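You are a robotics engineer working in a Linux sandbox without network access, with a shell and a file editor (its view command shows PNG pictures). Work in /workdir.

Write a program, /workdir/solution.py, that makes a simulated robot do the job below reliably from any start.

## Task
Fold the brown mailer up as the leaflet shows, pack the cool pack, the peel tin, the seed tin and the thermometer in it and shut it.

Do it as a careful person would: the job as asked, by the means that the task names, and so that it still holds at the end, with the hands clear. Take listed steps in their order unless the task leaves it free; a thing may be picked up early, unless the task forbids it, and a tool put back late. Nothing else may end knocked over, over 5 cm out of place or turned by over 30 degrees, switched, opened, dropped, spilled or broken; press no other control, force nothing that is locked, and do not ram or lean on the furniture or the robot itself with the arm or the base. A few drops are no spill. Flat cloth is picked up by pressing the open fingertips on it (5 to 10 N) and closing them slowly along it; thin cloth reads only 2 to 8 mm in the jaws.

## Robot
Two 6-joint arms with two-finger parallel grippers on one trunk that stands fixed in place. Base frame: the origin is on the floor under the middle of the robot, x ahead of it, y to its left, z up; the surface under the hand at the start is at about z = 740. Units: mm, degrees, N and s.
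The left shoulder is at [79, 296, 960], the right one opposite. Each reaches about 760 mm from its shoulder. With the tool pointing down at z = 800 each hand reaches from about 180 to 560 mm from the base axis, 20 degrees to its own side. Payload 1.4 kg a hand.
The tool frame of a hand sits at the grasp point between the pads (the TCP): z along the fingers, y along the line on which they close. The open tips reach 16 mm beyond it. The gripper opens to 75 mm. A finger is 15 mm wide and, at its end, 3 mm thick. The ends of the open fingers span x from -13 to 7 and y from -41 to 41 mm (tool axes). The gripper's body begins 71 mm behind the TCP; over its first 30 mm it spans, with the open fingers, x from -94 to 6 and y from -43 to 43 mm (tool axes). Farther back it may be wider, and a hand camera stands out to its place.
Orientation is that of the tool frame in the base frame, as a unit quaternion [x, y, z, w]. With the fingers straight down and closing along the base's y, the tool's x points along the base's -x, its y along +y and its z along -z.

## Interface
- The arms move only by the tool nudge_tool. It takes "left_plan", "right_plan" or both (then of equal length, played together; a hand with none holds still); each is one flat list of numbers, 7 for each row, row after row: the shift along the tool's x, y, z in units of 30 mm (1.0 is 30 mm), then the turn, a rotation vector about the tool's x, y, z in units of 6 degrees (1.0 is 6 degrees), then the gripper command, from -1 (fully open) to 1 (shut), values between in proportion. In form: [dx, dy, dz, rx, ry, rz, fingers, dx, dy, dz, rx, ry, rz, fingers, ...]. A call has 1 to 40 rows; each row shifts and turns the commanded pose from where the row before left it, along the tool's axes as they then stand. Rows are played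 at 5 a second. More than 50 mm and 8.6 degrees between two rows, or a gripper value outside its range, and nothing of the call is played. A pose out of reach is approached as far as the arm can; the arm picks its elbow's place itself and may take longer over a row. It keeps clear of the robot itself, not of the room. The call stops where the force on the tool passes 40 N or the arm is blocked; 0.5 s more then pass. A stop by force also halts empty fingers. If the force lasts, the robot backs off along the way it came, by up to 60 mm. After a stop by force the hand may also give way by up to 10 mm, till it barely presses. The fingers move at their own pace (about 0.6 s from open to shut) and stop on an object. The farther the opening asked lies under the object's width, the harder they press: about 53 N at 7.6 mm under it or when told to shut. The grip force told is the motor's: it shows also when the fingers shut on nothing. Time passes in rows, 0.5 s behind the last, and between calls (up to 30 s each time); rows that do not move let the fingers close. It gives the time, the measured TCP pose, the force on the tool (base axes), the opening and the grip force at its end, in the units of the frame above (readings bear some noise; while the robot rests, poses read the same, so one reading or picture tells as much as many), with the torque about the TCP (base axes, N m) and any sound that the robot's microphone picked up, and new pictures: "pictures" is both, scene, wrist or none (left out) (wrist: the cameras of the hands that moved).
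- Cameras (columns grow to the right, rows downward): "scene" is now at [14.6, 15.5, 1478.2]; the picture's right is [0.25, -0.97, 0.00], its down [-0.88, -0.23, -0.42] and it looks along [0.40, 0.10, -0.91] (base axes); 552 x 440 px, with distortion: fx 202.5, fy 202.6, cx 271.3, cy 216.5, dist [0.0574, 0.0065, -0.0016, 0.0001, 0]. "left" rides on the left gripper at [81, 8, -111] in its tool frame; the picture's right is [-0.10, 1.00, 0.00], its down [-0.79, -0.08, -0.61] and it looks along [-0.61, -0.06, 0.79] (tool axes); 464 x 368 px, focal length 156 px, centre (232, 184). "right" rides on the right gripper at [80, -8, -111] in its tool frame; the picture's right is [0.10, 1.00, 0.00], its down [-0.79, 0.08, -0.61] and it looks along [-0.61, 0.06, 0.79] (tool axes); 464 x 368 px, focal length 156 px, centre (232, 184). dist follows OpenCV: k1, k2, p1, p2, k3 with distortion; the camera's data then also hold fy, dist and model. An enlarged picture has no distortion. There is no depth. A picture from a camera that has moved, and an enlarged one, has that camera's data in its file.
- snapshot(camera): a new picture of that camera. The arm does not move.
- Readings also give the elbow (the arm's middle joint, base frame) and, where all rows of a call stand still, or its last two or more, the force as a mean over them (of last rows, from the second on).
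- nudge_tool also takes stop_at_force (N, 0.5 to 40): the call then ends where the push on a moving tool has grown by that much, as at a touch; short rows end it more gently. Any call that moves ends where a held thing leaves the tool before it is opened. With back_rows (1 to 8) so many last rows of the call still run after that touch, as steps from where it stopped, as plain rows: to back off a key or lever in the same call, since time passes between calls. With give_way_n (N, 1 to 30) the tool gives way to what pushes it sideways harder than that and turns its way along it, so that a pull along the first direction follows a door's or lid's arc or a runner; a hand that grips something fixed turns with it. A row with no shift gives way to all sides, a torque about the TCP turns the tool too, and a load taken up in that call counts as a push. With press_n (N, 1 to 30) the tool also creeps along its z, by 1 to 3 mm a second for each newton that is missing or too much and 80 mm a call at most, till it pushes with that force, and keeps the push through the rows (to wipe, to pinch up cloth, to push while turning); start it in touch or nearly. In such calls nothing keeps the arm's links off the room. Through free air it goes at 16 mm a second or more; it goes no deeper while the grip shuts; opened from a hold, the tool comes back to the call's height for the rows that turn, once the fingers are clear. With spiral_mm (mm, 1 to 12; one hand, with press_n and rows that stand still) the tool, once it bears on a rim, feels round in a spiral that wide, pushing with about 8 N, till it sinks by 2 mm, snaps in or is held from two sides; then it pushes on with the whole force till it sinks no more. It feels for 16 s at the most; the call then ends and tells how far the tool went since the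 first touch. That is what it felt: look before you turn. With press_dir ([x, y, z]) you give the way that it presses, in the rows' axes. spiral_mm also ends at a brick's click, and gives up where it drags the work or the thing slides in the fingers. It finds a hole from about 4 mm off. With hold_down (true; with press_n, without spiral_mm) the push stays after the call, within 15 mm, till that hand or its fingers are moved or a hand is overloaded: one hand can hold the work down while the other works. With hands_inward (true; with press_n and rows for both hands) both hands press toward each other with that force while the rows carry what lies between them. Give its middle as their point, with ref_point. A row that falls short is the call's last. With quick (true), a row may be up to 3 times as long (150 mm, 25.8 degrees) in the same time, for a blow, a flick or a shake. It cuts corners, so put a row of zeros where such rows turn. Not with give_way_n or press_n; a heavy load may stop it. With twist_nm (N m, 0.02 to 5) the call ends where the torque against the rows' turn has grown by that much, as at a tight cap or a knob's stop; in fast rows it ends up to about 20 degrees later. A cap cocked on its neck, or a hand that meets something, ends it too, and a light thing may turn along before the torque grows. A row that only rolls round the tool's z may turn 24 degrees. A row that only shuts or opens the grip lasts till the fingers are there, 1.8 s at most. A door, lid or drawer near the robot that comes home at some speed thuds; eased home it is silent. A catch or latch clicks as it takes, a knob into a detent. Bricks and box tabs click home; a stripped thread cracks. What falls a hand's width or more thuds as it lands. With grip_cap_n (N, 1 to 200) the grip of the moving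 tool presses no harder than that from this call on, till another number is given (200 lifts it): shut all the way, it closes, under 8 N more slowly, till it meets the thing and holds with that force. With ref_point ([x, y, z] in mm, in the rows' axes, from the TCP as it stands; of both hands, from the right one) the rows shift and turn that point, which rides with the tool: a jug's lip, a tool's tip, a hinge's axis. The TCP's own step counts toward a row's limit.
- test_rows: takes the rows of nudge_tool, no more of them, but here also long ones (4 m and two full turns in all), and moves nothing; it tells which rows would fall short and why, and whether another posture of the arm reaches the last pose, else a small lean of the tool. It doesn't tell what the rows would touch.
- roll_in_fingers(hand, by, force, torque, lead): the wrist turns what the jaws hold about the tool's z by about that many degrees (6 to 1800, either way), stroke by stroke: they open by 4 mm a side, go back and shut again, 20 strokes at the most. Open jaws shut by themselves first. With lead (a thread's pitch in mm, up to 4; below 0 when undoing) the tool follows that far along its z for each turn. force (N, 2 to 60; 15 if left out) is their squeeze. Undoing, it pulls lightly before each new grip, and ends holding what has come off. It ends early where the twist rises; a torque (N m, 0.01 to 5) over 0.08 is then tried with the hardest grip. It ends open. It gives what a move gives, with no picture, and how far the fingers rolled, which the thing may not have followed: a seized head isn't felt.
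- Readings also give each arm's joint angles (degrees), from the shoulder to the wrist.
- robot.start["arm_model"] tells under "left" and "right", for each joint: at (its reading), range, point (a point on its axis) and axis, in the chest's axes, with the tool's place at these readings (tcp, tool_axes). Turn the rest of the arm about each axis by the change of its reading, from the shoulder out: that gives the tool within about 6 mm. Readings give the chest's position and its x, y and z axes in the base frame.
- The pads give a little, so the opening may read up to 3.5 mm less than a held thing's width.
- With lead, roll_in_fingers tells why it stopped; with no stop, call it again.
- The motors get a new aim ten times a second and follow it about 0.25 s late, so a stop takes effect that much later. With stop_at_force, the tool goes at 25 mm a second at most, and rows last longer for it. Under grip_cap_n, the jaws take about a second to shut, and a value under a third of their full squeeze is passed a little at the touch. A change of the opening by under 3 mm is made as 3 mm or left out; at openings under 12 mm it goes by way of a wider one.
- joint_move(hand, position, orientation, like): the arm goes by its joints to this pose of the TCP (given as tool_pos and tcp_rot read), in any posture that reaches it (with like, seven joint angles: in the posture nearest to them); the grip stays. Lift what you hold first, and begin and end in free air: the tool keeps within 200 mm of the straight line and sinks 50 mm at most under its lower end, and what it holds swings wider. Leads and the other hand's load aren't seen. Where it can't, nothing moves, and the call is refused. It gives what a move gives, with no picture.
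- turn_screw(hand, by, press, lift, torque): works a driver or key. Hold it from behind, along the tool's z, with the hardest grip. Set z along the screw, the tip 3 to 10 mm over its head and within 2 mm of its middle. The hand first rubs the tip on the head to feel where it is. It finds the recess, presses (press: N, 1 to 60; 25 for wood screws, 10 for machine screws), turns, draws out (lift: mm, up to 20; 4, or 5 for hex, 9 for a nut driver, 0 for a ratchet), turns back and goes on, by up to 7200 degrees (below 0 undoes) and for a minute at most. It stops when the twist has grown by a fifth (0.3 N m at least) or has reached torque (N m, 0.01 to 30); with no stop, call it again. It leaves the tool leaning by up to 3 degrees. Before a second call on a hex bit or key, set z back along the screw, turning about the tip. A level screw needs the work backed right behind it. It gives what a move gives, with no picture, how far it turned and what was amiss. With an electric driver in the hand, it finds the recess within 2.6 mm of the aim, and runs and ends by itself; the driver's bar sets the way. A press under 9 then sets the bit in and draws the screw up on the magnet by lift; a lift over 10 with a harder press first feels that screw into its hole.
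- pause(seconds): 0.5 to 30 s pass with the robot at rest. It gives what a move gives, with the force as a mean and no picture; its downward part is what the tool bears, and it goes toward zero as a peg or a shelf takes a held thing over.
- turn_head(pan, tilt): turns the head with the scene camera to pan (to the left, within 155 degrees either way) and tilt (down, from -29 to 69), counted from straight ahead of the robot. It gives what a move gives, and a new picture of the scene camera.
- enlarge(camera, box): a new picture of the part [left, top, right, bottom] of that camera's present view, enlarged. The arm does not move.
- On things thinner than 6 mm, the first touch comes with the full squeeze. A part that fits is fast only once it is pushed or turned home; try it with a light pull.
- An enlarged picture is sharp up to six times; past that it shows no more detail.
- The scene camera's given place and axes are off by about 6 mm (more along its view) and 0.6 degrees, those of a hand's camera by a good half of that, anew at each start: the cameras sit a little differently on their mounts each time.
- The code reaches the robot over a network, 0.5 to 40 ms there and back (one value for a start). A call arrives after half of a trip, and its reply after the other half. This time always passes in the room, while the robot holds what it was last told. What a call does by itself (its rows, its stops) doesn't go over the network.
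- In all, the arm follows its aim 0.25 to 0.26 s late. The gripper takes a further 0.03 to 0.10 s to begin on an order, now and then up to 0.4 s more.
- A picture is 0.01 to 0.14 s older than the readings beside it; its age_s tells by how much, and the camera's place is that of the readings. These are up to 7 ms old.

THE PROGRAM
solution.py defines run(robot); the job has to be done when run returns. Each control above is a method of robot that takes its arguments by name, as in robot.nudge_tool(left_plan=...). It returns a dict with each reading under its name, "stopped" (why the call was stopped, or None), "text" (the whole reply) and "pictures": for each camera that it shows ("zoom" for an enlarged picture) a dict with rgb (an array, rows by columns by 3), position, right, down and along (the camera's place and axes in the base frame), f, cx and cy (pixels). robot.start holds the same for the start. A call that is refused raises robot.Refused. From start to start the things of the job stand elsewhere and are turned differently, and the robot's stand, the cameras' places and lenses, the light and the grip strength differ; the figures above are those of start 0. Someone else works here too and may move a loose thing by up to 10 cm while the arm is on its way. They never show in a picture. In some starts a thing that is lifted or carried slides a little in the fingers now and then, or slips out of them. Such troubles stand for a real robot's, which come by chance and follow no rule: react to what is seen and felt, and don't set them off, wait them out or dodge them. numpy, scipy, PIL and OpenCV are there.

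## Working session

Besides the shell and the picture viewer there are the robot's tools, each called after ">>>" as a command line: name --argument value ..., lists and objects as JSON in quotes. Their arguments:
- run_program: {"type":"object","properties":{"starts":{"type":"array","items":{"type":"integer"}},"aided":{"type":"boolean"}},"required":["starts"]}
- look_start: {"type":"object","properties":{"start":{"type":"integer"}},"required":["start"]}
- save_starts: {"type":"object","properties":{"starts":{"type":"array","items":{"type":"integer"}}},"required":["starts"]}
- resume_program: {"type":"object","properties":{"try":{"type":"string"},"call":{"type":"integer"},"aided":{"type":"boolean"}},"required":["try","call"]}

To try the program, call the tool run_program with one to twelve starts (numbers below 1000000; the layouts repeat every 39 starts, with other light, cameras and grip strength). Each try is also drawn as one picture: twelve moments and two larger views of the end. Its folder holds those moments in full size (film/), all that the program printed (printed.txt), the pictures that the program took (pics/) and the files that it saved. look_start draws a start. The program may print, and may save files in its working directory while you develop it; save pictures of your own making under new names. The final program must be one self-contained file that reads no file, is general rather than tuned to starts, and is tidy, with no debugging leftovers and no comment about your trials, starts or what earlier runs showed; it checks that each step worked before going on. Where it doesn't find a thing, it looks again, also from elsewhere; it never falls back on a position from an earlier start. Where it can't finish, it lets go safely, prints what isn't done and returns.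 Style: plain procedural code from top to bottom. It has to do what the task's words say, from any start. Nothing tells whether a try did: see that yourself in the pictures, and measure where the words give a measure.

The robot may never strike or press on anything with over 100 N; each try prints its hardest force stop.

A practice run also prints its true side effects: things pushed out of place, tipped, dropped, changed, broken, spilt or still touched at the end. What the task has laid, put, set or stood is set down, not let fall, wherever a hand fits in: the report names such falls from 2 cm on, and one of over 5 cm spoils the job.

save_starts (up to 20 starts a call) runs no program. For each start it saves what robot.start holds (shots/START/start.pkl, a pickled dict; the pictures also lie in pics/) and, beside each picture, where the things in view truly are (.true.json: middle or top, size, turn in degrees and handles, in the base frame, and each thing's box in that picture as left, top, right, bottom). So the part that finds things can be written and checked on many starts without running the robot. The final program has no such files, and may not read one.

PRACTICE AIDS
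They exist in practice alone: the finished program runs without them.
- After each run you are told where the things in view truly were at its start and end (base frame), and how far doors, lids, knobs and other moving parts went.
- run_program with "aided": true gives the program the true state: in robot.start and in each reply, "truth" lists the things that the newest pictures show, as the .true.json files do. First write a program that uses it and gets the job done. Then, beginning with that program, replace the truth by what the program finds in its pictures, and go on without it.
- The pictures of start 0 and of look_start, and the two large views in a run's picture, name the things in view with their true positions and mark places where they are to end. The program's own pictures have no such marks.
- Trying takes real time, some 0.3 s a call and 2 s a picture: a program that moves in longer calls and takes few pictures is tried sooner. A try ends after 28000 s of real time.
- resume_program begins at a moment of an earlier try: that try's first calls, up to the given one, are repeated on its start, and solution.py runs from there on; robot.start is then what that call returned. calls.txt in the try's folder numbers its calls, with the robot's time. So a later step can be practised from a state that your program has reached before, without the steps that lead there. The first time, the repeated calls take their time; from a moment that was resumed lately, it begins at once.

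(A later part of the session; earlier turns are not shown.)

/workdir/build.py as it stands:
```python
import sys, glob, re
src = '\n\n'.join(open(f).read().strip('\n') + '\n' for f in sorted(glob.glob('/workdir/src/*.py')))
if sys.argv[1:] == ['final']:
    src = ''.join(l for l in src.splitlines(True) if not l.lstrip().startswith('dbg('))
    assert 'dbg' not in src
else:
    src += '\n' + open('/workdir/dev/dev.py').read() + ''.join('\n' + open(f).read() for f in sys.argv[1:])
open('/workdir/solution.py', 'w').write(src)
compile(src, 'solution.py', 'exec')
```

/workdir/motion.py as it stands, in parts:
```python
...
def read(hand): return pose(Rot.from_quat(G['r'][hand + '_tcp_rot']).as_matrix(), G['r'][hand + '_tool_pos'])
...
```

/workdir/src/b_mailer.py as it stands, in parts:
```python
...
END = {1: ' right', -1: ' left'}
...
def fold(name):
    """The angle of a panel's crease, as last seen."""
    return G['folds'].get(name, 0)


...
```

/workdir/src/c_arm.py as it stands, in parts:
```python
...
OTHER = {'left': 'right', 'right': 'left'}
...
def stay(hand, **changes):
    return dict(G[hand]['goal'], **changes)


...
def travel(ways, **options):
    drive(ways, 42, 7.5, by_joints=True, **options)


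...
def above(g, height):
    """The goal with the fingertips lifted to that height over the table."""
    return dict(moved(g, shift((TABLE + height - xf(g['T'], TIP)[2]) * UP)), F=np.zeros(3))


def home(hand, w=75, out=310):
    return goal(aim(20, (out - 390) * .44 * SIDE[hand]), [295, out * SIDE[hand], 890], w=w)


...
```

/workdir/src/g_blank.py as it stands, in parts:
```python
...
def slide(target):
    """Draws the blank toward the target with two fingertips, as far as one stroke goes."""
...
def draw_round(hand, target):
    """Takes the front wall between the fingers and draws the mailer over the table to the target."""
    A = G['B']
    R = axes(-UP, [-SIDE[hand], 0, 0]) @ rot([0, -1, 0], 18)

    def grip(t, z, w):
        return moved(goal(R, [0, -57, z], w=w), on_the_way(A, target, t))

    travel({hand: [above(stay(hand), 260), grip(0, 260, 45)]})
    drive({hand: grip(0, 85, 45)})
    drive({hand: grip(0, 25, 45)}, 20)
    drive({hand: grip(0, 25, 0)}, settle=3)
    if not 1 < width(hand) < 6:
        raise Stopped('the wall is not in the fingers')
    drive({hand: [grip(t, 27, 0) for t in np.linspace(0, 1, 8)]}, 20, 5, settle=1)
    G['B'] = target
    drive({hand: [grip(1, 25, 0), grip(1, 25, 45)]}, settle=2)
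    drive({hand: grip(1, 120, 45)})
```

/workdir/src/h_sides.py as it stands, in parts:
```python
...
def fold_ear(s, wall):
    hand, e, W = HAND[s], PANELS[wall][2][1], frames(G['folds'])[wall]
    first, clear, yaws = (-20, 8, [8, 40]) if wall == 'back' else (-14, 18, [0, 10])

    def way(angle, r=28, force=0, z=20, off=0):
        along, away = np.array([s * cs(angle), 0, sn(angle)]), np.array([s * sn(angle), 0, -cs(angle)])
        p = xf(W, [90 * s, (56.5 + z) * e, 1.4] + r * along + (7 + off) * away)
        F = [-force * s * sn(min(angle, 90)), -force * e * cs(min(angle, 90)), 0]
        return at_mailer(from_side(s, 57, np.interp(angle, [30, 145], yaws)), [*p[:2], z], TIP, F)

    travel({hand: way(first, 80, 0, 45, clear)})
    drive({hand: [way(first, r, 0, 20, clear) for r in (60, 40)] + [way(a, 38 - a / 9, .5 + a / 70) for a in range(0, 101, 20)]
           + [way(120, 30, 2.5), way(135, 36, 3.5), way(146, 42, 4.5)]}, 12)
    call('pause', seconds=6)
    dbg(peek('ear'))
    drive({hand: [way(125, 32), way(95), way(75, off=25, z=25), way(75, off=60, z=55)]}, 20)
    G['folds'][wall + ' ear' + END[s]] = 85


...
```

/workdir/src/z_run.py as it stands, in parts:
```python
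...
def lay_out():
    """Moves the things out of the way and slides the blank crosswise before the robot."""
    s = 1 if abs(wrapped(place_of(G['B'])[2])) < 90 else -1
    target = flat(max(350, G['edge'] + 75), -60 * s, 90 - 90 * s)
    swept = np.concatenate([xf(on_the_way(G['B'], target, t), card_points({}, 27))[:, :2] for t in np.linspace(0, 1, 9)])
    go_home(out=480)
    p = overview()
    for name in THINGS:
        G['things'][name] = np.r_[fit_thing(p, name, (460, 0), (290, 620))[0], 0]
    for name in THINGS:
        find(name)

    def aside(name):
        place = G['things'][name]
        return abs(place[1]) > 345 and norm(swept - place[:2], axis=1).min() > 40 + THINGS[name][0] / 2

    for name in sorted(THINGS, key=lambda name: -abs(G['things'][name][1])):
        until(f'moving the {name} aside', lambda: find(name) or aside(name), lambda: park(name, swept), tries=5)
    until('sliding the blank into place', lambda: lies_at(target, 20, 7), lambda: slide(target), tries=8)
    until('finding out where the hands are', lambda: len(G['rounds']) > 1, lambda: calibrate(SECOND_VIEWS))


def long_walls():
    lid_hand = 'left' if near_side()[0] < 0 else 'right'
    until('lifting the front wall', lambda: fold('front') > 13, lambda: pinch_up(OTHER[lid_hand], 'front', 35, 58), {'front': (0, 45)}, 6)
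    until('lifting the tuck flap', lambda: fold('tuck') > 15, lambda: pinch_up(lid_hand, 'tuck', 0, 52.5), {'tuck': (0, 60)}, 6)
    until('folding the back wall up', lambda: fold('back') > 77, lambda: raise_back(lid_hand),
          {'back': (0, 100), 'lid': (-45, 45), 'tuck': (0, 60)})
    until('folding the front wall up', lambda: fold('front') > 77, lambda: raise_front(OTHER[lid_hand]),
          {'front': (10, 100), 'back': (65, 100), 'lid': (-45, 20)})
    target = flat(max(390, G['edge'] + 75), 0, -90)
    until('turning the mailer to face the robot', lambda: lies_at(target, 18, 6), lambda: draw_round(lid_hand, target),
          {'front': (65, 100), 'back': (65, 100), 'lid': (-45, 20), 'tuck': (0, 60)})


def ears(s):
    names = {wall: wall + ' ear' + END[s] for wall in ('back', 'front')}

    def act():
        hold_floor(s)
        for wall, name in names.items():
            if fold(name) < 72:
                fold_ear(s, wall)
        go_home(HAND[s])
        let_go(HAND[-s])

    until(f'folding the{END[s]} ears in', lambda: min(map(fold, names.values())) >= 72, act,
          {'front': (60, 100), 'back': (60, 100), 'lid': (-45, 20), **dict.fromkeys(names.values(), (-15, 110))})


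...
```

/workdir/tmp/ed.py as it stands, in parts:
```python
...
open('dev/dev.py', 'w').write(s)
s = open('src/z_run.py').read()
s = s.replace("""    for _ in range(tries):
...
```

```bash
cd /workdir; python3 - <<'E'
f='src/g_blank.py'; s=open(f).read()
old="""    travel({hand: [above(stay(hand), 260), grip(0, 260, 45)]})
"""
new="""    travel({hand: [above(stay(hand), 260), grip(0, 260, 45)], OTHER[hand]: home(OTHER[hand], 0, 450)})
"""
assert old in s; s=s.replace(old,new); open(f,'w').write(s)
f='src/h_sides.py'; s=open(f).read()
old="""    first, clear, yaws = (-20, 8, [8, 40]) if wall == 'back' else (-14, 18, [0, 10])
"""
new="""    ear = wall + ' ear' + END[s]
    first, clear, yaws = (-20, 8, [8, 40]) if wall == 'back' else (min(fold(ear), -14), 18, [0, 10])
"""
assert old in s; s=s.replace(old,new).replace("G['folds'][wall + ' ear' + END[s]] = 85","G['folds'][ear] = 85"); open(f,'w').write(s)
f='src/z_run.py'; s=open(f).read()
old="""          {'front': (65, 100), 'back': (65, 100), 'lid': (-45, 20), 'tuck': (0, 60)})"""
new="""          {'front': (65, 100), 'back': (65, 100), 'lid': (-45, 20), 'tuck': (0, 60), 'front ear left': (-50, 0), 'front ear right': (-50, 0)})"""
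assert old in s; s=s.replace(old,new).replace("(-15, 110))})","(-50, 110))})").replace("lambda: slide(target), tries=8)","lambda: slide(target), tries=10)")
s=s.replace("""    swept = np.concatenate""","""    swept = np.concatenate""")
open(f,'w').write(s)
E
python3 build.py; cat ndry.py | head -30
```

```text
# dry run of the new program with ideal readings; reports reach and collisions.  usage: ndry.py starts... [-v]
exec(open('/workdir/nlib.py').read())
import io, contextlib
O = {}
for f in ('kin', 'motion', 'dev0', 'vis0', 'cal0', 'geo'): exec(open(f'/workdir/{f}.py').read(), O)
def old(folds): return {k.replace('front ear', 'fear').replace('back ear', 'bear').replace(' right', 'R').replace(' left', 'L'): v for k, v in folds.items()}
V = '-v' in sys.argv
class Fake:
    def __init__(s, n):
        s.start = s.r = load(n); G['reply'] = s.r; s.T = {h: reading(h) for h in SIDE}; s.seen = set()
    def out(s):
        s.r = dict(s.r, stopped=None, text='', pictures={})
        for h in SIDE:
            T = stay(h)['T']; s.r[h + '_tool_pos'] = T[:3, 3].tolist(); s.r[h + '_tcp_rot'] = Rotation.from_matrix(T[:3, :3]).as_quat().tolist(); s.r[h + '_contact_force'] = -stay(h)['F'] * 1.4
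        return s.r
    def nudge_tool(s, **k):
        s.r = dict(s.r); worst = {}; n = max(len(k.get(h + '_plan', [])) for h in s.T) // 7; near = (99,)
        for i in range(n):
            for h in s.T:
                if h + '_plan' not in k: continue
                r = np.array(k[h + '_plan'][7 * i:7 * i + 7])
                if norm(r[:3]) * 30 > 50 or norm(r[3:6]) * 6 > 8.6: worst['long'] = r
                s.T[h] = s.T[h] @ twist(np.r_[r[:3] * 30, np.radians(r[3:6] * 6)]); w = (1 - r[6]) * 37.5
                s.r[h + '_grip_width'] = w if w > 0 else s.r[h + '_grip_width'] if s.r[h + '_grip_width'] == HELD[0] or 0 else HELD[0] if k.get('grip_cap_n', 200) < 100 else 2.4
                mg = room(h, s.T[h])
                if mg < worst.get(h, (0,))[0]: worst[h] = (round(mg), inverse(h, s.T[h])[0].round().tolist())
            if i % 3 == 0 or i == n - 1:
                P = {h: O['hand_parts'](s.T[h], s.r[h + '_grip_width']) for h in s.T}
                if norm(s.T['left'][:3, 3] - s.T['right'][:3, 3]) < 400:
                    c = O['clearance'](*[P[h] + O['arm_parts'](h, s.T[h])[1:] for h in P]); a = min(c, key=c.get); near = min(near, (round(c[a]), a, i))
```

>>> run_program --starts '[15,16,17,18,19,20,21,23,24,49,40,52]' --aided true

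```text
start 15: the program ran to its end; ended at 1013 s after 489 calls; force stops 0; side effects: none; picture: runs/109_start15/film.png
truly, at the start (base frame, mm): brown mailer middle [456.0, 115.0, 741.0], turned 116.0 degrees; cool pack middle [410.0, 356.0, 749.0], turned -10.0 degrees; brown mailer inside top [452.0, 113.0, 743.0], turned 116.0 degrees; peel tin middle [275.0, 334.0, 749.0], turned -105.0 degrees; seed tin middle [351.0, -181.0, 749.0], turned 133.0 degrees; thermometer middle [508.0, -223.0, 748.0], turned -115.0 degrees; brown mailer right back ear middle [330.0, 182.0, 741.0], turned to 0.0 degrees (shut 90.0, open 0.0); brown mailer right outer wall middle [403.0, 225.0, 741.0], turned to -0.0 degrees (shut 90.0, open 0.0); brown mailer right wall top middle [389.0, 254.0, 741.0], turned to 0.0 degrees (shut 90.0, open 0.0); brown mailer right inner wall middle [375.0, 283.0, 741.0], turned to 0.0 degrees (shut 90.0, open 0.0); brown mailer right lid wing middle [258.0, 134.0, 741.0], turned to 0.0 degrees (shut 90.0, open 0.0); brown mailer back wall middle [379.0, 78.0, 741.0], turned to -0.0 degrees (shut 90.0, open 0.0); brown mailer tuck flap middle [231.0, 6.0, 741.0], turned to -0.0 degrees (shut 90.0, open 0.0); brown mailer right front ear middle [482.0, 255.0, 741.0], turned to -0.0 degrees (shut 90.0, open 0.0); brown mailer left lid wing middle [347.0, -52.0, 741.0], turned to 0.0 degrees (shut 90.0, open 0.0); brown mailer lid middle [303.0, 41.0, 741.0], turned to -0.0 degrees (shut 90.0, open 0.0)
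truly, at the end (base frame, mm): brown mailer middle [397.0, -6.0, 741.0], turned -90.0 degrees; brown mailer right wall top middle [396.0, -96.0, 799.0], turned to 92.0 degrees (shut 90.0, open 0.0); brown mailer right front ear middle [364.0, -96.0, 770.0], turned to 89.5 degrees (shut 90.0, open 0.0); brown mailer left wall top middle [397.0, 84.0, 799.0], turned to 93.0 degrees (shut 90.0, open 0.0); brown mailer left front ear middle [365.0, 84.0, 770.0], turned to 89.5 degrees (shut 90.0, open 0.0); brown mailer right outer wall middle [396.0, -100.0, 771.0], turned to 89.5 degrees (shut 90.0, open 0.0); brown mailer left outer wall middle [397.0, 87.0, 771.0], turned to 89.5 degrees (shut 90.0, open 0.0); brown mailer right inner wall middle [396.0, -93.0, 771.0], turned to 87.3 degrees (shut 90.0, open 0.0); brown mailer right lid wing middle [396.0, -86.0, 776.0], turned to 95.8 degrees (shut 90.0, open 0.0); brown mailer left inner wall middle [397.0, 80.0, 771.0], turned to 86.3 degrees (shut 90.0, open 0.0); brown mailer left lid wing middle [398.0, 74.0, 776.0], turned to 95.2 degrees (shut 90.0, open 0.0); brown mailer front wall middle [340.0, -6.0, 770.0], turned to 89.1 degrees (shut 90.0, open 0.0); brown mailer tuck flap middle [343.0, -6.0, 769.0], turned to 88.5 degrees (shut 90.0, open 0.0); brown mailer lid middle [397.0, -6.0, 797.0], turned to 91.1 degrees (shut 90.0, open 0.0); brown mailer back wall middle [453.0, -7.0, 771.0], turned to 91.3 degrees (shut 90.0, open 0.0)
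truly, parts that move: brown mailer right back ear turns from 90 (shut) to 0 (open) degrees: 0 at the start, -28.9 to 143.3 on the way, 89.5 at the end; brown mailer right outer wall turns from 90 (shut) to 0 (open) degrees: -0 at the start, -0.2 to 90.4 on the way, 89.5 at the end; brown mailer right wall top turns from 90 (shut) to 0 (open) degrees: 0 at the start, -0.3 to 93.8 on the way, 92 at the end; brown mailer right inner wall turns from 90 (shut) to 0 (open) degrees: 0 at the start, -0.1 to 106.9 on the way, 87.3 at the end; brown mailer right lid wing turns from 90 (shut) to 0 (open) degrees: 0 at the start, 0 to 161.9 on the way, 95.8 at the end; brown mailer back wall turns from 90 (shut) to 0 (open) degrees: -0 at the start, -0.1 to 148.4 on the way, 91.3 at the end; brown mailer tuck flap turns from 90 (shut) to 0 (open) degrees: -0 at the start, -0 to 129.3 on the way, 88.5 at the end; brown mailer right front ear turns from 90 (shut) to 0 (open) degrees: -0 at the start, -40.6 to 145.5 on the way, 89.5 at the end
108 AGAIN sliding the blank into place
116 AGAIN sliding the blank into place
177 STOPPED stopped in row 6 (right hand): the held thing left the tool; the commanded pose 
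295 STOPPED stopped in row 8 (right hand): the held thing left the tool; the commanded pose 
335 STOPPED stopped in row 4 (left hand): the held thing left the tool; the commanded pose i
337 STOPPED stopped in row 8 (left hand): the held thing left the tool; the commanded pose i
470 STOPPED stopped in row 16 (right hand): the held thing left the tool; the commanded pose
471 STOPPED stopped in row 4 (right hand): the held thing left the tool; the commanded pose 
475 STOPPED stopped in row 2 (right hand): the held thing left the tool; the commanded pose 
The mailer is folded, packed and shut.

start 16: the program ran to its end; ended at 946 s after 453 calls; force stops 1, the hardest at 47 N; side effects: none; picture: runs/109_start16/film.png
truly, at the start (base frame, mm): brown mailer middle [311.0, 61.0, 741.0], turned -8.0 degrees; cool pack middle [257.0, 406.0, 749.0], turned 79.0 degrees; brown mailer inside top [312.0, 65.0, 743.0], turned -8.0 degrees; peel tin middle [391.0, 410.0, 749.0], turned 61.0 degrees; seed tin middle [265.0, -301.0, 749.0], turned -75.0 degrees; thermometer middle [327.0, -138.0, 748.0], turned -161.0 degrees; brown mailer front wall middle [299.0, -23.0, 741.0], turned to 0.0 degrees (shut 90.0, open 0.0); brown mailer lid middle [336.0, 228.0, 741.0], turned to -0.0 degrees (shut 90.0, open 0.0); brown mailer left front ear middle [185.0, -6.0, 741.0], turned to -0.0 degrees (shut 90.0, open 0.0); brown mailer tuck flap middle [348.0, 308.0, 741.0], turned to -0.0 degrees (shut 90.0, open 0.0); brown mailer left lid wing middle [234.0, 245.0, 741.0], turned to 0.0 degrees (shut 90.0, open 0.0); brown mailer back wall middle [324.0, 146.0, 741.0], turned to -0.0 degrees (shut 90.0, open 0.0); brown mailer right front ear middle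 [412.0, -39.0, 741.0], turned to -0.0 degrees (shut 90.0, open 0.0); brown mailer right lid wing middle [438.0, 214.0, 741.0], turned to 0.0 degrees (shut 90.0, open 0.0); brown mailer left back ear middle [210.0, 161.0, 741.0], turned to 0.0 degrees (shut 90.0, open 0.0); brown mailer left outer wall middle [190.0, 79.0, 741.0], turned to -0.0 degrees (shut 90.0, open 0.0)
truly, at the end (base frame, mm): brown mailer middle [401.0, 15.0, 741.0], turned -86.0 degrees; cool pack middle [408.0, 45.0, 752.0], turned -4.0 degrees; brown mailer inside top [405.0, 16.0, 743.0], turned -86.0 degrees; peel tin middle [409.0, -15.0, 752.0], turned 80.0 degrees; seed tin middle [409.0, -13.0, 770.0], turned 19.0 degrees; thermometer middle [406.0, 35.0, 769.0], turned 179.0 degrees; brown mailer left wall top middle [396.0, 105.0, 799.0], turned to 90.6 degrees (shut 90.0, open 0.0); brown mailer left lid wing middle [430.0, 98.0, 855.0], turned to 93.3 degrees (shut 90.0, open 0.0); brown mailer left outer wall middle [395.0, 109.0, 771.0], turned to 89.5 degrees (shut 90.0, open 0.0); brown mailer left inner wall middle [396.0, 101.0, 771.0], turned to 88.7 degrees (shut 90.0, open 0.0); brown mailer right wall top middle [407.0, -75.0, 800.0], turned to 83.9 degrees (shut 90.0, open 0.0); brown mailer right lid wing middle [440.0, -62.0, 855.0], turned to 95.6 degrees (shut 90.0, open 0.0); brown mailer right outer wall middle [407.0, -78.0, 771.0], turned to 89.5 degrees (shut 90.0, open 0.0); brown mailer right inner wall middle [407.0, -71.0, 772.0], turned to 95.3 degrees (shut 90.0, open 0.0); brown mailer tuck flap middle [445.0, 18.0, 932.0], turned to 22.6 degrees (shut 90.0, open 0.0); brown mailer front wall middle [345.0, 12.0, 770.0], turned to 89.7 degrees (shut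 90.0, open 0.0)
truly, parts that move: brown mailer front wall turns from 90 (shut) to 0 (open) degrees: 0 at the start, 0 to 150.3 on the way, 89.7 at the end; brown mailer lid turns from 90 (shut) to 0 (open) degrees: -0 at the start, -47.5 to 12.5 on the way, 1.4 at the end; brown mailer left front ear turns from 90 (shut) to 0 (open) degrees: -0 at the start, -42.2 to 147.5 on the way, 89.5 at the end; brown mailer tuck flap turns from 90 (shut) to 0 (open) degrees: -0 at the start, -0 to 44.6 on the way, 22.6 at the end; brown mailer left lid wing turns from 90 (shut) to 0 (open) degrees: 0 at the start, 0 to 157.7 on the way, 93.3 at the end; brown mailer back wall turns from 90 (shut) to 0 (open) degrees: -0 at the start, -0.2 to 147.4 on the way, 90 at the end; brown mailer right front ear turns from 90 (shut) to 0 (open) degrees: -0 at the start, -42.2 to 146.6 on the way, 89.5 at the end; brown mailer right lid wing turns from 90 (shut) to 0 (open) degrees: 0 at the start, -7.3 to 161.6 on the way, 95.6 at the end
301 STOPPED stopped in row 6 (left hand): the force on the tool passed its limit at 47 N (th
301 FAILED packing the cool pack stopped in row 6 (left hand): the force on the tool passed its limit at 47 N (the readings are from after the stop); the commanded pose is now the measured one
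308 AGAIN packing the cool pack
321 AGAIN packing the cool pack
419 FAILED folding the tuck flap the tuck flap is not in the fingers
425 AGAIN folding the tuck flap
428 FAILED folding the tuck flap the tuck flap is not in the fingers
434 AGAIN folding the tuck flap
437 FAILED folding the tuck flap the tuck flap is not in the fingers
443 AGAIN folding the tuck flap
446 FAILED folding the tuck flap the tuck flap is not in the fingers
Gave up at folding the tuck flap. Not done: shutting the mailer

start 17: the program ran to its end; ended at 954 s after 446 calls; force stops 0; side effects: none; picture: runs/109_start17/film.png
truly, at the start (base frame, mm): brown mailer middle [403.0, 22.0, 741.0], turned -63.0 degrees; cool pack middle [422.0, 327.0, 749.0], turned -160.0 degrees; brown mailer inside top [406.0, 24.0, 743.0], turned -63.0 degrees; peel tin middle [566.0, 306.0, 749.0], turned 51.0 degrees; seed tin middle [600.0, -388.0, 749.0], turned -100.0 degrees; thermometer middle [510.0, -399.0, 748.0], turned 86.0 degrees; brown mailer right front ear middle [379.0, -118.0, 741.0], turned to -0.0 degrees (shut 90.0, open 0.0); brown mailer right wall top middle [472.0, -116.0, 741.0], turned to 0.0 degrees (shut 90.0, open 0.0); brown mailer right inner wall middle [486.0, -145.0, 741.0], turned to 0.0 degrees (shut 90.0, open 0.0); brown mailer right outer wall middle [458.0, -87.0, 741.0], turned to -0.0 degrees (shut 90.0, open 0.0); brown mailer front wall middle [326.0, -16.0, 741.0], turned to 0.0 degrees (shut 90.0, open 0.0); brown mailer left front ear middle [276.0, 87.0, 741.0], turned to -0.0 degrees (shut 90.0, open 0.0); brown mailer left outer wall middle [348.0, 132.0, 741.0], turned to -0.0 degrees (shut 90.0, open 0.0); brown mailer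 left wall top middle [333.0, 160.0, 741.0], turned to 0.0 degrees (shut 90.0, open 0.0); brown mailer left inner wall middle [319.0, 189.0, 741.0], turned to 0.0 degrees (shut 90.0, open 0.0); brown mailer right back ear middle [529.0, -43.0, 741.0], turned to 0.0 degrees (shut 90.0, open 0.0)
truly, at the end (base frame, mm): brown mailer middle [402.0, 10.0, 741.0], turned -90.0 degrees; brown mailer left wall top middle [402.0, 100.0, 799.0], turned to 93.2 degrees (shut 90.0, open 0.0); brown mailer left front ear middle [370.0, 100.0, 770.0], turned to 89.5 degrees (shut 90.0, open 0.0); brown mailer left outer wall middle [402.0, 103.0, 771.0], turned to 89.5 degrees (shut 90.0, open 0.0); brown mailer right wall top middle [403.0, -80.0, 800.0], turned to 83.3 degrees (shut 90.0, open 0.0); brown mailer left inner wall middle [402.0, 96.0, 771.0], turned to 86.1 degrees (shut 90.0, open 0.0); brown mailer right front ear middle [371.0, -80.0, 770.0], turned to 89.5 degrees (shut 90.0, open 0.0); brown mailer left lid wing middle [402.0, 90.0, 776.0], turned to 95.5 degrees (shut 90.0, open 0.0); brown mailer right outer wall middle [403.0, -84.0, 771.0], turned to 89.6 degrees (shut 90.0, open 0.0); brown mailer right inner wall middle [403.0, -77.0, 772.0], turned to 95.9 degrees (shut 90.0, open 0.0); brown mailer right lid wing middle [403.0, -70.0, 776.0], turned to 94.9 degrees (shut 90.0, open 0.0); brown mailer front wall middle [345.0, 10.0, 770.0], turned to 89.1 degrees (shut 90.0, open 0.0); brown mailer tuck flap middle [348.0, 10.0, 769.0], turned to 88.4 degrees (shut 90.0, open 0.0); brown mailer lid middle [403.0, 10.0, 797.0], turned to 91.1 degrees (shut 90.0, open 0.0); brown mailer back wall middle [458.0, 10.0, 771.0], turned to 91.3 degrees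 (shut 90.0, open 0.0)
truly, parts that move: brown mailer right front ear turns from 90 (shut) to 0 (open) degrees: -0 at the start, -43 to 147.7 on the way, 89.5 at the end; brown mailer right wall top turns from 90 (shut) to 0 (open) degrees: 0 at the start, -0.2 to 86.3 on the way, 83.3 at the end; brown mailer right inner wall turns from 90 (shut) to 0 (open) degrees: 0 at the start, -0.1 to 109 on the way, 95.9 at the end; brown mailer right outer wall turns from 90 (shut) to 0 (open) degrees: -0 at the start, -0.2 to 90.4 on the way, 89.6 at the end; brown mailer front wall turns from 90 (shut) to 0 (open) degrees: 0 at the start, 0 to 150.5 on the way, 89.1 at the end; brown mailer left front ear turns from 90 (shut) to 0 (open) degrees: -0 at the start, -43 to 149.8 on the way, 89.5 at the end; brown mailer left outer wall turns from 90 (shut) to 0 (open) degrees: -0 at the start, -0.3 to 90.5 on the way, 89.5 at the end; brown mailer left wall top turns from 90 (shut) to 0 (open) degrees: 0 at the start, -0.2 to 99.3 on the way, 93.2 at the end
79 AGAIN sliding the blank into place
254 STOPPED stopped in row 8 (right hand): the held thing left the tool; the commanded pose 
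426 STOPPED stopped in row 16 (right hand): the held thing left the tool; the commanded pose
430 STOPPED stopped in row 2 (right hand): the held thing left the tool; the commanded pose 
432 STOPPED stopped in row 2 (right hand): the held thing left the tool; the commanded pose 
433 STOPPED stopped in row 4 (right hand): the held thing left the tool; the commanded pose 
The mailer is folded, packed and shut.

start 18: the program ran to its end; ended at 988 s after 480 calls; force stops 0; side effects: none; picture: runs/109_start18/film.png
truly, at the start (base frame, mm): brown mailer middle [321.0, 62.0, 741.0], turned -103.0 degrees; cool pack middle [561.0, 279.0, 749.0], turned -116.0 degrees; brown mailer inside top [325.0, 61.0, 743.0], turned -103.0 degrees; peel tin middle [525.0, 392.0, 749.0], turned 106.0 degrees; seed tin middle [528.0, -186.0, 749.0], turned -19.0 degrees; thermometer middle [569.0, -335.0, 748.0], turned -129.0 degrees; brown mailer left inner wall middle [362.0, 243.0, 741.0], turned to 0.0 degrees (shut 90.0, open 0.0); brown mailer left front ear middle [264.0, 192.0, 741.0], turned to -0.0 degrees (shut 90.0, open 0.0); brown mailer left wall top middle [355.0, 212.0, 741.0], turned to 0.0 degrees (shut 90.0, open 0.0); brown mailer left outer wall middle [348.0, 181.0, 741.0], turned to -0.0 degrees (shut 90.0, open 0.0); brown mailer right inner wall middle [279.0, -120.0, 741.0], turned to 0.0 degrees (shut 90.0, open 0.0); brown mailer right wall top middle [286.0, -89.0, 741.0], turned to 0.0 degrees (shut 90.0, open 0.0); brown mailer left back ear middle [428.0, 155.0, 741.0], turned to 0.0 degrees (shut 90.0, open 0.0)
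truly, at the end (base frame, mm): brown mailer middle [410.0, 0.0, 741.0], turned -89.0 degrees; brown mailer left wall top middle [408.0, 90.0, 799.0], turned to 92.7 degrees (shut 90.0, open 0.0); brown mailer left front ear middle [376.0, 89.0, 770.0], turned to 89.5 degrees (shut 90.0, open 0.0); brown mailer right wall top middle [411.0, -90.0, 800.0], turned to 85.8 degrees (shut 90.0, open 0.0); brown mailer right front ear middle [379.0, -91.0, 770.0], turned to 89.5 degrees (shut 90.0, open 0.0); brown mailer left outer wall middle [408.0, 93.0, 771.0], turned to 89.5 degrees (shut 90.0, open 0.0); brown mailer right outer wall middle [411.0, -94.0, 771.0], turned to 89.5 degrees (shut 90.0, open 0.0); brown mailer left inner wall middle [408.0, 86.0, 771.0], turned to 86.5 degrees (shut 90.0, open 0.0); brown mailer left lid wing middle [409.0, 80.0, 776.0], turned to 95.2 degrees (shut 90.0, open 0.0); brown mailer right inner wall middle [411.0, -87.0, 771.0], turned to 93.4 degrees (shut 90.0, open 0.0); brown mailer right lid wing middle [411.0, -80.0, 776.0], turned to 95.9 degrees (shut 90.0, open 0.0); brown mailer front wall middle [353.0, -1.0, 770.0], turned to 89.1 degrees (shut 90.0, open 0.0); brown mailer tuck flap middle [356.0, -1.0, 769.0], turned to 88.5 degrees (shut 90.0, open 0.0); brown mailer lid middle [410.0, 0.0, 797.0], turned to 91.1 degrees (shut 90.0, open 0.0); brown mailer back wall middle [465.0, 1.0, 771.0], turned to 91.3 degrees (shut 90.0, open 0.0)
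truly, parts that move: brown mailer left inner wall turns from 90 (shut) to 0 (open) degrees: 0 at the start, 0 to 110.6 on the way, 86.5 at the end; brown mailer left front ear turns from 90 (shut) to 0 (open) degrees: -0 at the start, -33.7 to 147.4 on the way, 89.5 at the end; brown mailer left wall top turns from 90 (shut) to 0 (open) degrees: 0 at the start, -0.4 to 99.4 on the way, 92.7 at the end; brown mailer left outer wall turns from 90 (shut) to 0 (open) degrees: -0 at the start, -0.2 to 90.4 on the way, 89.5 at the end; brown mailer right inner wall turns from 90 (shut) to 0 (open) degrees: 0 at the start, -0.1 to 110.3 on the way, 93.4 at the end; brown mailer right wall top turns from 90 (shut) to 0 (open) degrees: 0 at the start, -0.4 to 90.9 on the way, 85.8 at the end; brown mailer left back ear turns from 90 (shut) to 0 (open) degrees: 0 at the start, -28.2 to 145.7 on the way, 89.5 at the end; brown mailer front wall turns from 90 (shut) to 0 (open) degrees: 0 at the start, 0 to 148.3 on the way, 89.1 at the end
62 STOPPED stopped in row 5 (left hand): the held thing left the tool; the commanded pose i
62 FAILED moving the cool pack aside stopped in row 5 (left hand): the held thing left the tool; the commanded pose is now the measured one
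71 AGAIN moving the cool pack aside
109 AGAIN sliding the blank into place
117 AGAIN sliding the blank into place
293 STOPPED stopped in row 8 (right hand): the held thing left the tool; the commanded pose 
334 STOPPED stopped in row 8 (left hand): the held thing left the tool; the commanded pose i
The mailer is folded, packed and shut.

start 19: the program ran to its end; ended at 774 s after 363 calls; force stops 1, the hardest at 40 N; side effects: none; picture: runs/109_start19/film.png
truly, at the start (base frame, mm): brown mailer middle [387.0, -90.0, 741.0], turned -86.0 degrees; cool pack middle [481.0, 183.0, 749.0], turned 70.0 degrees; brown mailer inside top [391.0, -90.0, 743.0], turned -86.0 degrees; peel tin middle [263.0, 197.0, 749.0], turned -123.0 degrees; seed tin middle [561.0, -302.0, 749.0], turned 132.0 degrees; thermometer middle [310.0, -372.0, 748.0], turned 103.0 degrees; brown mailer left front ear middle [294.0, 18.0, 741.0], turned to -0.0 degrees (shut 90.0, open 0.0); brown mailer right front ear middle [312.0, -211.0, 741.0], turned to -0.0 degrees (shut 90.0, open 0.0); brown mailer right outer wall middle [396.0, -212.0, 741.0], turned to -0.0 degrees (shut 90.0, open 0.0); brown mailer right wall top middle [399.0, -244.0, 741.0], turned to 0.0 degrees (shut 90.0, open 0.0); brown mailer right inner wall middle [401.0, -276.0, 741.0], turned to 0.0 degrees (shut 90.0, open 0.0); brown mailer left outer wall middle [377.0, 32.0, 741.0], turned to -0.0 degrees (shut 90.0, open 0.0); brown mailer left wall top middle [375.0, 64.0, 741.0], turned to 0.0 degrees (shut 90.0, open 0.0); brown mailer left inner wall middle [372.0, 96.0, 741.0], turned to 0.0 degrees (shut 90.0, open 0.0); brown mailer front wall middle [302.0, -97.0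, 741.0], turned to 0.0 degrees (shut 90.0, open 0.0); brown mailer right back ear middle [480.0, -198.0, 741.0], turned to 0.0 degrees (shut 90.0, open 0.0)
truly, at the end (base frame, mm): brown mailer middle [396.0, -13.0, 741.0], turned -100.0 degrees; cool pack middle [405.0, 32.0, 752.0], turned 179.0 degrees; brown mailer inside top [400.0, -14.0, 743.0], turned -100.0 degrees; peel tin middle [423.0, 404.0, 749.0], turned -48.0 degrees; seed tin middle [421.0, -403.0, 749.0], turned 148.0 degrees; thermometer middle [310.0, -372.0, 748.0], turned 103.0 degrees; brown mailer right wall top middle [380.0, -102.0, 800.0], turned to 89.7 degrees (shut 90.0, open 0.0); brown mailer right lid wing middle [458.0, -130.0, 850.0], turned to -0.7 degrees (shut 90.0, open 0.0); brown mailer right front ear middle [349.0, -96.0, 769.0], turned to 89.5 degrees (shut 90.0, open 0.0); brown mailer right outer wall middle [379.0, -105.0, 771.0], turned to 89.5 degrees (shut 90.0, open 0.0); brown mailer right inner wall middle [381.0, -98.0, 771.0], turned to 89.6 degrees (shut 90.0, open 0.0); brown mailer left front ear middle [381.0, 81.0, 769.0], turned to 89.5 degrees (shut 90.0, open 0.0); brown mailer left wall top middle [413.0, 75.0, 799.0], turned to 93.0 degrees (shut 90.0, open 0.0); brown mailer left outer wall middle [413.0, 79.0, 771.0], turned to 89.5 degrees (shut 90.0, open 0.0); brown mailer left inner wall middle [412.0, 72.0, 771.0], turned to 86.2 degrees (shut 90.0, open 0.0); brown mailer left lid wing middle [495.0, 73.0, 850.0], turned to 0.2 degrees (shut 90.0, open 0.0)
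truly, parts that move: brown mailer left front ear turns from 90 (shut) to 0 (open) degrees: -0 at the start, -40.9 to 149.2 on the way, 89.5 at the end; brown mailer right front ear turns from 90 (shut) to 0 (open) degrees: -0 at the start, -40.9 to 146.2 on the way, 89.5 at the end; brown mailer right outer wall turns from 90 (shut) to 0 (open) degrees: -0 at the start, -0.2 to 90.5 on the way, 89.5 at the end; brown mailer right wall top turns from 90 (shut) to 0 (open) degrees: 0 at the start, -0.3 to 91.4 on the way, 89.7 at the end; brown mailer right inner wall turns from 90 (shut) to 0 (open) degrees: 0 at the start, -0.2 to 112.2 on the way, 89.6 at the end; brown mailer left outer wall turns from 90 (shut) to 0 (open) degrees: -0 at the start, -0.2 to 90.4 on the way, 89.5 at the end; brown mailer left wall top turns from 90 (shut) to 0 (open) degrees: 0 at the start, -0.6 to 99.4 on the way, 93 at the end; brown mailer left inner wall turns from 90 (shut) to 0 (open) degrees: 0 at the start, -0.2 to 107.2 on the way, 86.2 at the end
95 AGAIN sliding the blank into place
106 AGAIN sliding the blank into place
109 STOPPED stopped in row 20 (right hand): the force on the tool passed its limit at 40 N (
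109 FAILED sliding the blank into place stopped in row 20 (right hand): the force on the tool passed its limit at 40 N (the readings are from after the stop); the commanded pose is now the measured one
117 AGAIN sliding the blank into place
291 STOPPED stopped in row 7 (right hand): the held thing left the tool; the commanded pose 
332 STOPPED stopped in row 8 (left hand): the held thing left the tool; the commanded pose i
333 STOPPED stopped in row 4 (left hand): the held thing left the tool; the commanded pose i
362 AGAIN packing the cool pack
Gave up at the cool pack is out of reach. Not done: packing, shutting the mailer

start 20: the program ran to its end; ended at 727 s after 355 calls; force stops 1, the hardest at 40 N; side effects: cool pack was let fall 2 cm into its place; picture: runs/109_start20/film.png
truly, at the start (base frame, mm): brown mailer middle [356.0, 3.0, 741.0], turned 16.0 degrees; cool pack middle [250.0, 310.0, 749.0], turned 170.0 degrees; brown mailer inside top [355.0, 6.0, 743.0], turned 16.0 degrees; peel tin middle [576.0, 310.0, 749.0], turned 18.0 degrees; seed tin middle [506.0, -219.0, 749.0], turned 147.0 degrees; thermometer middle [245.0, -253.0, 748.0], turned 177.0 degrees; brown mailer lid middle [311.0, 166.0, 741.0], turned to -0.0 degrees (shut 90.0, open 0.0); brown mailer left front ear middle [268.0, -109.0, 741.0], turned to -0.0 degrees (shut 90.0, open 0.0); brown mailer back wall middle [333.0, 85.0, 741.0], turned to -0.0 degrees (shut 90.0, open 0.0); brown mailer front wall middle [379.0, -80.0, 741.0], turned to 0.0 degrees (shut 90.0, open 0.0); brown mailer left lid wing middle [211.0, 139.0, 741.0], turned to 0.0 degrees (shut 90.0, open 0.0); brown mailer left outer wall middle [238.0, -30.0, 741.0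], turned to -0.0 degrees (shut 90.0, open 0.0); brown mailer tuck flap middle [289.0, 243.0, 741.0], turned to -0.0 degrees (shut 90.0, open 0.0); brown mailer right lid wing middle [410.0, 194.0, 741.0], turned to 0.0 degrees (shut 90.0, open 0.0); brown mailer left back ear middle [223.0, 53.0, 741.0], turned to 0.0 degrees (shut 90.0, open 0.0); brown mailer left wall top middle [207.0, -39.0, 741.0], turned to -0.0 degrees (shut 90.0, open 0.0)
truly, at the end (base frame, mm): brown mailer middle [396.0, 1.0, 741.0], turned -90.0 degrees; cool pack middle [295.0, 373.0, 749.0], turned -179.0 degrees; brown mailer inside top [400.0, 1.0, 743.0], turned -90.0 degrees; peel tin middle [433.0, 399.0, 749.0], turned 32.0 degrees; seed tin middle [544.0, -405.0, 749.0], turned 162.0 degrees; thermometer middle [419.0, -408.0, 748.0], turned 180.0 degrees; brown mailer left inner wall middle [395.0, 188.0, 742.0], turned to -0.1 degrees (shut 90.0, open 0.0); brown mailer right wall top middle [397.0, -128.0, 791.0], turned to 36.9 degrees (shut 90.0, open 0.0); brown mailer left wall top middle [395.0, 156.0, 742.0], turned to -0.1 degrees (shut 90.0, open 0.0); brown mailer right inner wall middle [397.0, -101.0, 804.0], turned to 71.4 degrees (shut 90.0, open 0.0); brown mailer left front ear middle [360.0, 92.0, 772.0], turned to 87.1 degrees (shut 90.0, open 0.0); brown mailer left outer wall middle [395.0, 124.0, 742.0], turned to 0.1 degrees (shut 90.0, open 0.0); brown mailer right front ear middle [361.0, -91.0, 772.0], turned to 84.6 degrees (shut 90.0, open 0.0); brown mailer right outer wall middle [397.0, -110.0, 765.0], turned to 52.2 degrees (shut 90.0, open 0.0); brown mailer left lid wing middle [485.0, 105.0, 848.0], turned to 0.1 degrees (shut 90.0, open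 0.0); brown mailer left back ear middle [430.0, 94.0, 772.0], turned to 83.9 degrees (shut 90.0, open 0.0)
truly, parts that move: brown mailer lid turns from 90 (shut) to 0 (open) degrees: -0 at the start, -47.6 to 6.4 on the way, -22.7 at the end; brown mailer left front ear turns from 90 (shut) to 0 (open) degrees: -0 at the start, -22.5 to 152.3 on the way, 87.1 at the end; brown mailer back wall turns from 90 (shut) to 0 (open) degrees: -0 at the start, -0.2 to 146.8 on the way, 83.9 at the end; brown mailer front wall turns from 90 (shut) to 0 (open) degrees: 0 at the start, 0 to 143.5 on the way, 82.6 at the end; brown mailer left lid wing turns from 90 (shut) to 0 (open) degrees: 0 at the start, 0 to 0.1 on the way, 0.1 at the end; brown mailer left outer wall turns from 90 (shut) to 0 (open) degrees: -0 at the start, -0 to 0.9 on the way, 0.1 at the end; brown mailer tuck flap turns from 90 (shut) to 0 (open) degrees: -0 at the start, -0 to 44.8 on the way, 17.2 at the end; brown mailer right lid wing turns from 90 (shut) to 0 (open) degrees: 0 at the start, -6.9 to 2.5 on the way, 0.9 at the end
61 STOPPED stopped in row 9 (left hand): the held thing left the tool; the commanded pose i
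61 FAILED moving the cool pack aside stopped in row 9 (left hand): the held thing left the tool; the commanded pose is now the measured one
195 STOPPED stopped in row 16 (left hand): the force on the tool passed its limit at 40 N (t
195 FAILED folding the front wall up stopped in row 16 (left hand): the force on the tool passed its limit at 40 N (the readings are from after the stop); the commanded pose is now the measured one
290 AGAIN folding the right side wall
311 AGAIN folding the right side wall
332 AGAIN folding the right side wall
Gave up at folding the right side wall. Not done: the right side wall, the left side wall, packing, shutting the mailer

start 21: the program ran to its end; ended at 778 s after 378 calls; force stops 1, the hardest at 40 N; side effects: none; picture: runs/109_start21/film.png
truly, at the start (base frame, mm): brown mailer middle [389.0, -7.0, 741.0], turned 41.0 degrees; cool pack middle [386.0, 360.0, 749.0], turned -120.0 degrees; brown mailer inside top [387.0, -4.0, 743.0], turned 41.0 degrees; peel tin middle [610.0, 251.0, 749.0], turned 120.0 degrees; seed tin middle [529.0, -241.0, 749.0], turned 27.0 degrees; thermometer middle [424.0, -229.0, 748.0], turned -109.0 degrees; brown mailer left front ear middle [358.0, -146.0, 741.0], turned to -0.0 degrees (shut 90.0, open 0.0); brown mailer left outer wall middle [297.0, -87.0, 741.0], turned to -0.0 degrees (shut 90.0, open 0.0); brown mailer left wall top middle [272.0, -108.0, 741.0], turned to 0.0 degrees (shut 90.0, open 0.0); brown mailer lid middle [278.0, 121.0, 741.0], turned to -0.0 degrees (shut 90.0, open 0.0); brown mailer left inner wall middle [248.0, -129.0, 741.0], turned to 0.0 degrees (shut 90.0, open 0.0); brown mailer right lid wing middle [356.0, 190.0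, 741.0], turned to 0.0 degrees (shut 90.0, open 0.0); brown mailer tuck flap middle [226.0, 182.0, 741.0], turned to -0.0 degrees (shut 90.0, open 0.0); brown mailer front wall middle [445.0, -71.0, 741.0], turned to 0.0 degrees (shut 90.0, open 0.0); brown mailer back wall middle [333.0, 58.0, 741.0], turned to -0.0 degrees (shut 90.0, open 0.0); brown mailer right back ear middle [421.0, 132.0, 741.0], turned to 0.0 degrees (shut 90.0, open 0.0)
truly, at the end (base frame, mm): brown mailer middle [410.0, 4.0, 741.0], turned -84.0 degrees; cool pack middle [386.0, 360.0, 749.0], turned -120.0 degrees; brown mailer inside top [414.0, 5.0, 743.0], turned -84.0 degrees; peel tin middle [483.0, 430.0, 749.0], turned 68.0 degrees; seed tin middle [425.0, -406.0, 749.0], turned 43.0 degrees; thermometer middle [547.0, -408.0, 748.0], turned -179.0 degrees; brown mailer left inner wall middle [392.0, 190.0, 743.0], turned to -0.1 degrees (shut 90.0, open 0.0); brown mailer left wall top middle [395.0, 159.0, 742.0], turned to -0.1 degrees (shut 90.0, open 0.0); brown mailer right wall top middle [423.0, -124.0, 791.0], turned to 33.1 degrees (shut 90.0, open 0.0); brown mailer left front ear middle [365.0, 92.0, 773.0], turned to 87.1 degrees (shut 90.0, open 0.0); brown mailer left outer wall middle [398.0, 126.0, 742.0], turned to 0.8 degrees (shut 90.0, open 0.0); brown mailer right inner wall middle [420.0, -98.0, 804.0], turned to 73.3 degrees (shut 90.0, open 0.0); brown mailer right front ear middle [382.0, -91.0, 773.0], turned to 85.4 degrees (shut 90.0, open 0.0); brown mailer left lid wing middle [492.0, 116.0, 847.0], turned to 0.3 degrees (shut 90.0, open 0.0); brown mailer right outer wall middle [421.0, -106.0, 764.0], turned to 51.9 degrees (shut 90.0, open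 0.0); brown mailer left back ear middle [437.0, 99.0, 772.0], turned to 85.5 degrees (shut 90.0, open 0.0)
truly, parts that move: brown mailer left front ear turns from 90 (shut) to 0 (open) degrees: -0 at the start, -13.5 to 151.3 on the way, 87.1 at the end; brown mailer left outer wall turns from 90 (shut) to 0 (open) degrees: -0 at the start, -0 to 1.3 on the way, 0.8 at the end; brown mailer left wall top turns from 90 (shut) to 0 (open) degrees: 0 at the start, -0.1 to 0 on the way, -0.1 at the end; brown mailer lid turns from 90 (shut) to 0 (open) degrees: -0 at the start, -44.8 to 6.5 on the way, -21.5 at the end; brown mailer left inner wall turns from 90 (shut) to 0 (open) degrees: 0 at the start, -0.1 to 0 on the way, -0.1 at the end; brown mailer right lid wing turns from 90 (shut) to 0 (open) degrees: 0 at the start, -8.8 to 0.3 on the way, 0.1 at the end; brown mailer tuck flap turns from 90 (shut) to 0 (open) degrees: -0 at the start, -0 to 44.9 on the way, 17.7 at the end; brown mailer front wall turns from 90 (shut) to 0 (open) degrees: 0 at the start, 0 to 139.9 on the way, 79.7 at the end
44 FAILED moving the peel tin aside a bad grip
51 AGAIN moving the peel tin aside
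159 STOPPED stopped in row 6 (left hand): the held thing left the tool; the commanded pose i
197 STOPPED stopped in row 14 (left hand): the force on the tool passed its limit at 40 N (t
197 FAILED folding the front wall up stopped in row 14 (left hand): the force on the tool passed its limit at 40 N (the readings are from after the stop); the commanded pose is now the measured one
275 STOPPED stopped in row 4 (right hand): the held thing left the tool; the commanded pose 
277 STOPPED stopped in row 8 (right hand): the held thing left the tool; the commanded pose 
294 AGAIN folding the right side wall
320 AGAIN folding the right side wall
334 STOPPED stopped in row 8 (right hand): the held thing left the tool; the commanded pose 
335 STOPPED stopped in row 3 (right hand): the held thing left the tool; the commanded pose 
336 STOPPED stopped in row 2 (right hand): the held thing left the tool; the commanded pose 
351 AGAIN folding the right side wall
Gave up at folding the right side wall. Not done: the right side wall, the left side wall, packing, shutting the mailer

start 23: the program ran to its end; ended at 603 s after 303 calls; force stops 0; side effects: post box is still touched; post box right inner is still touched; picture: runs/109_start23/film.png
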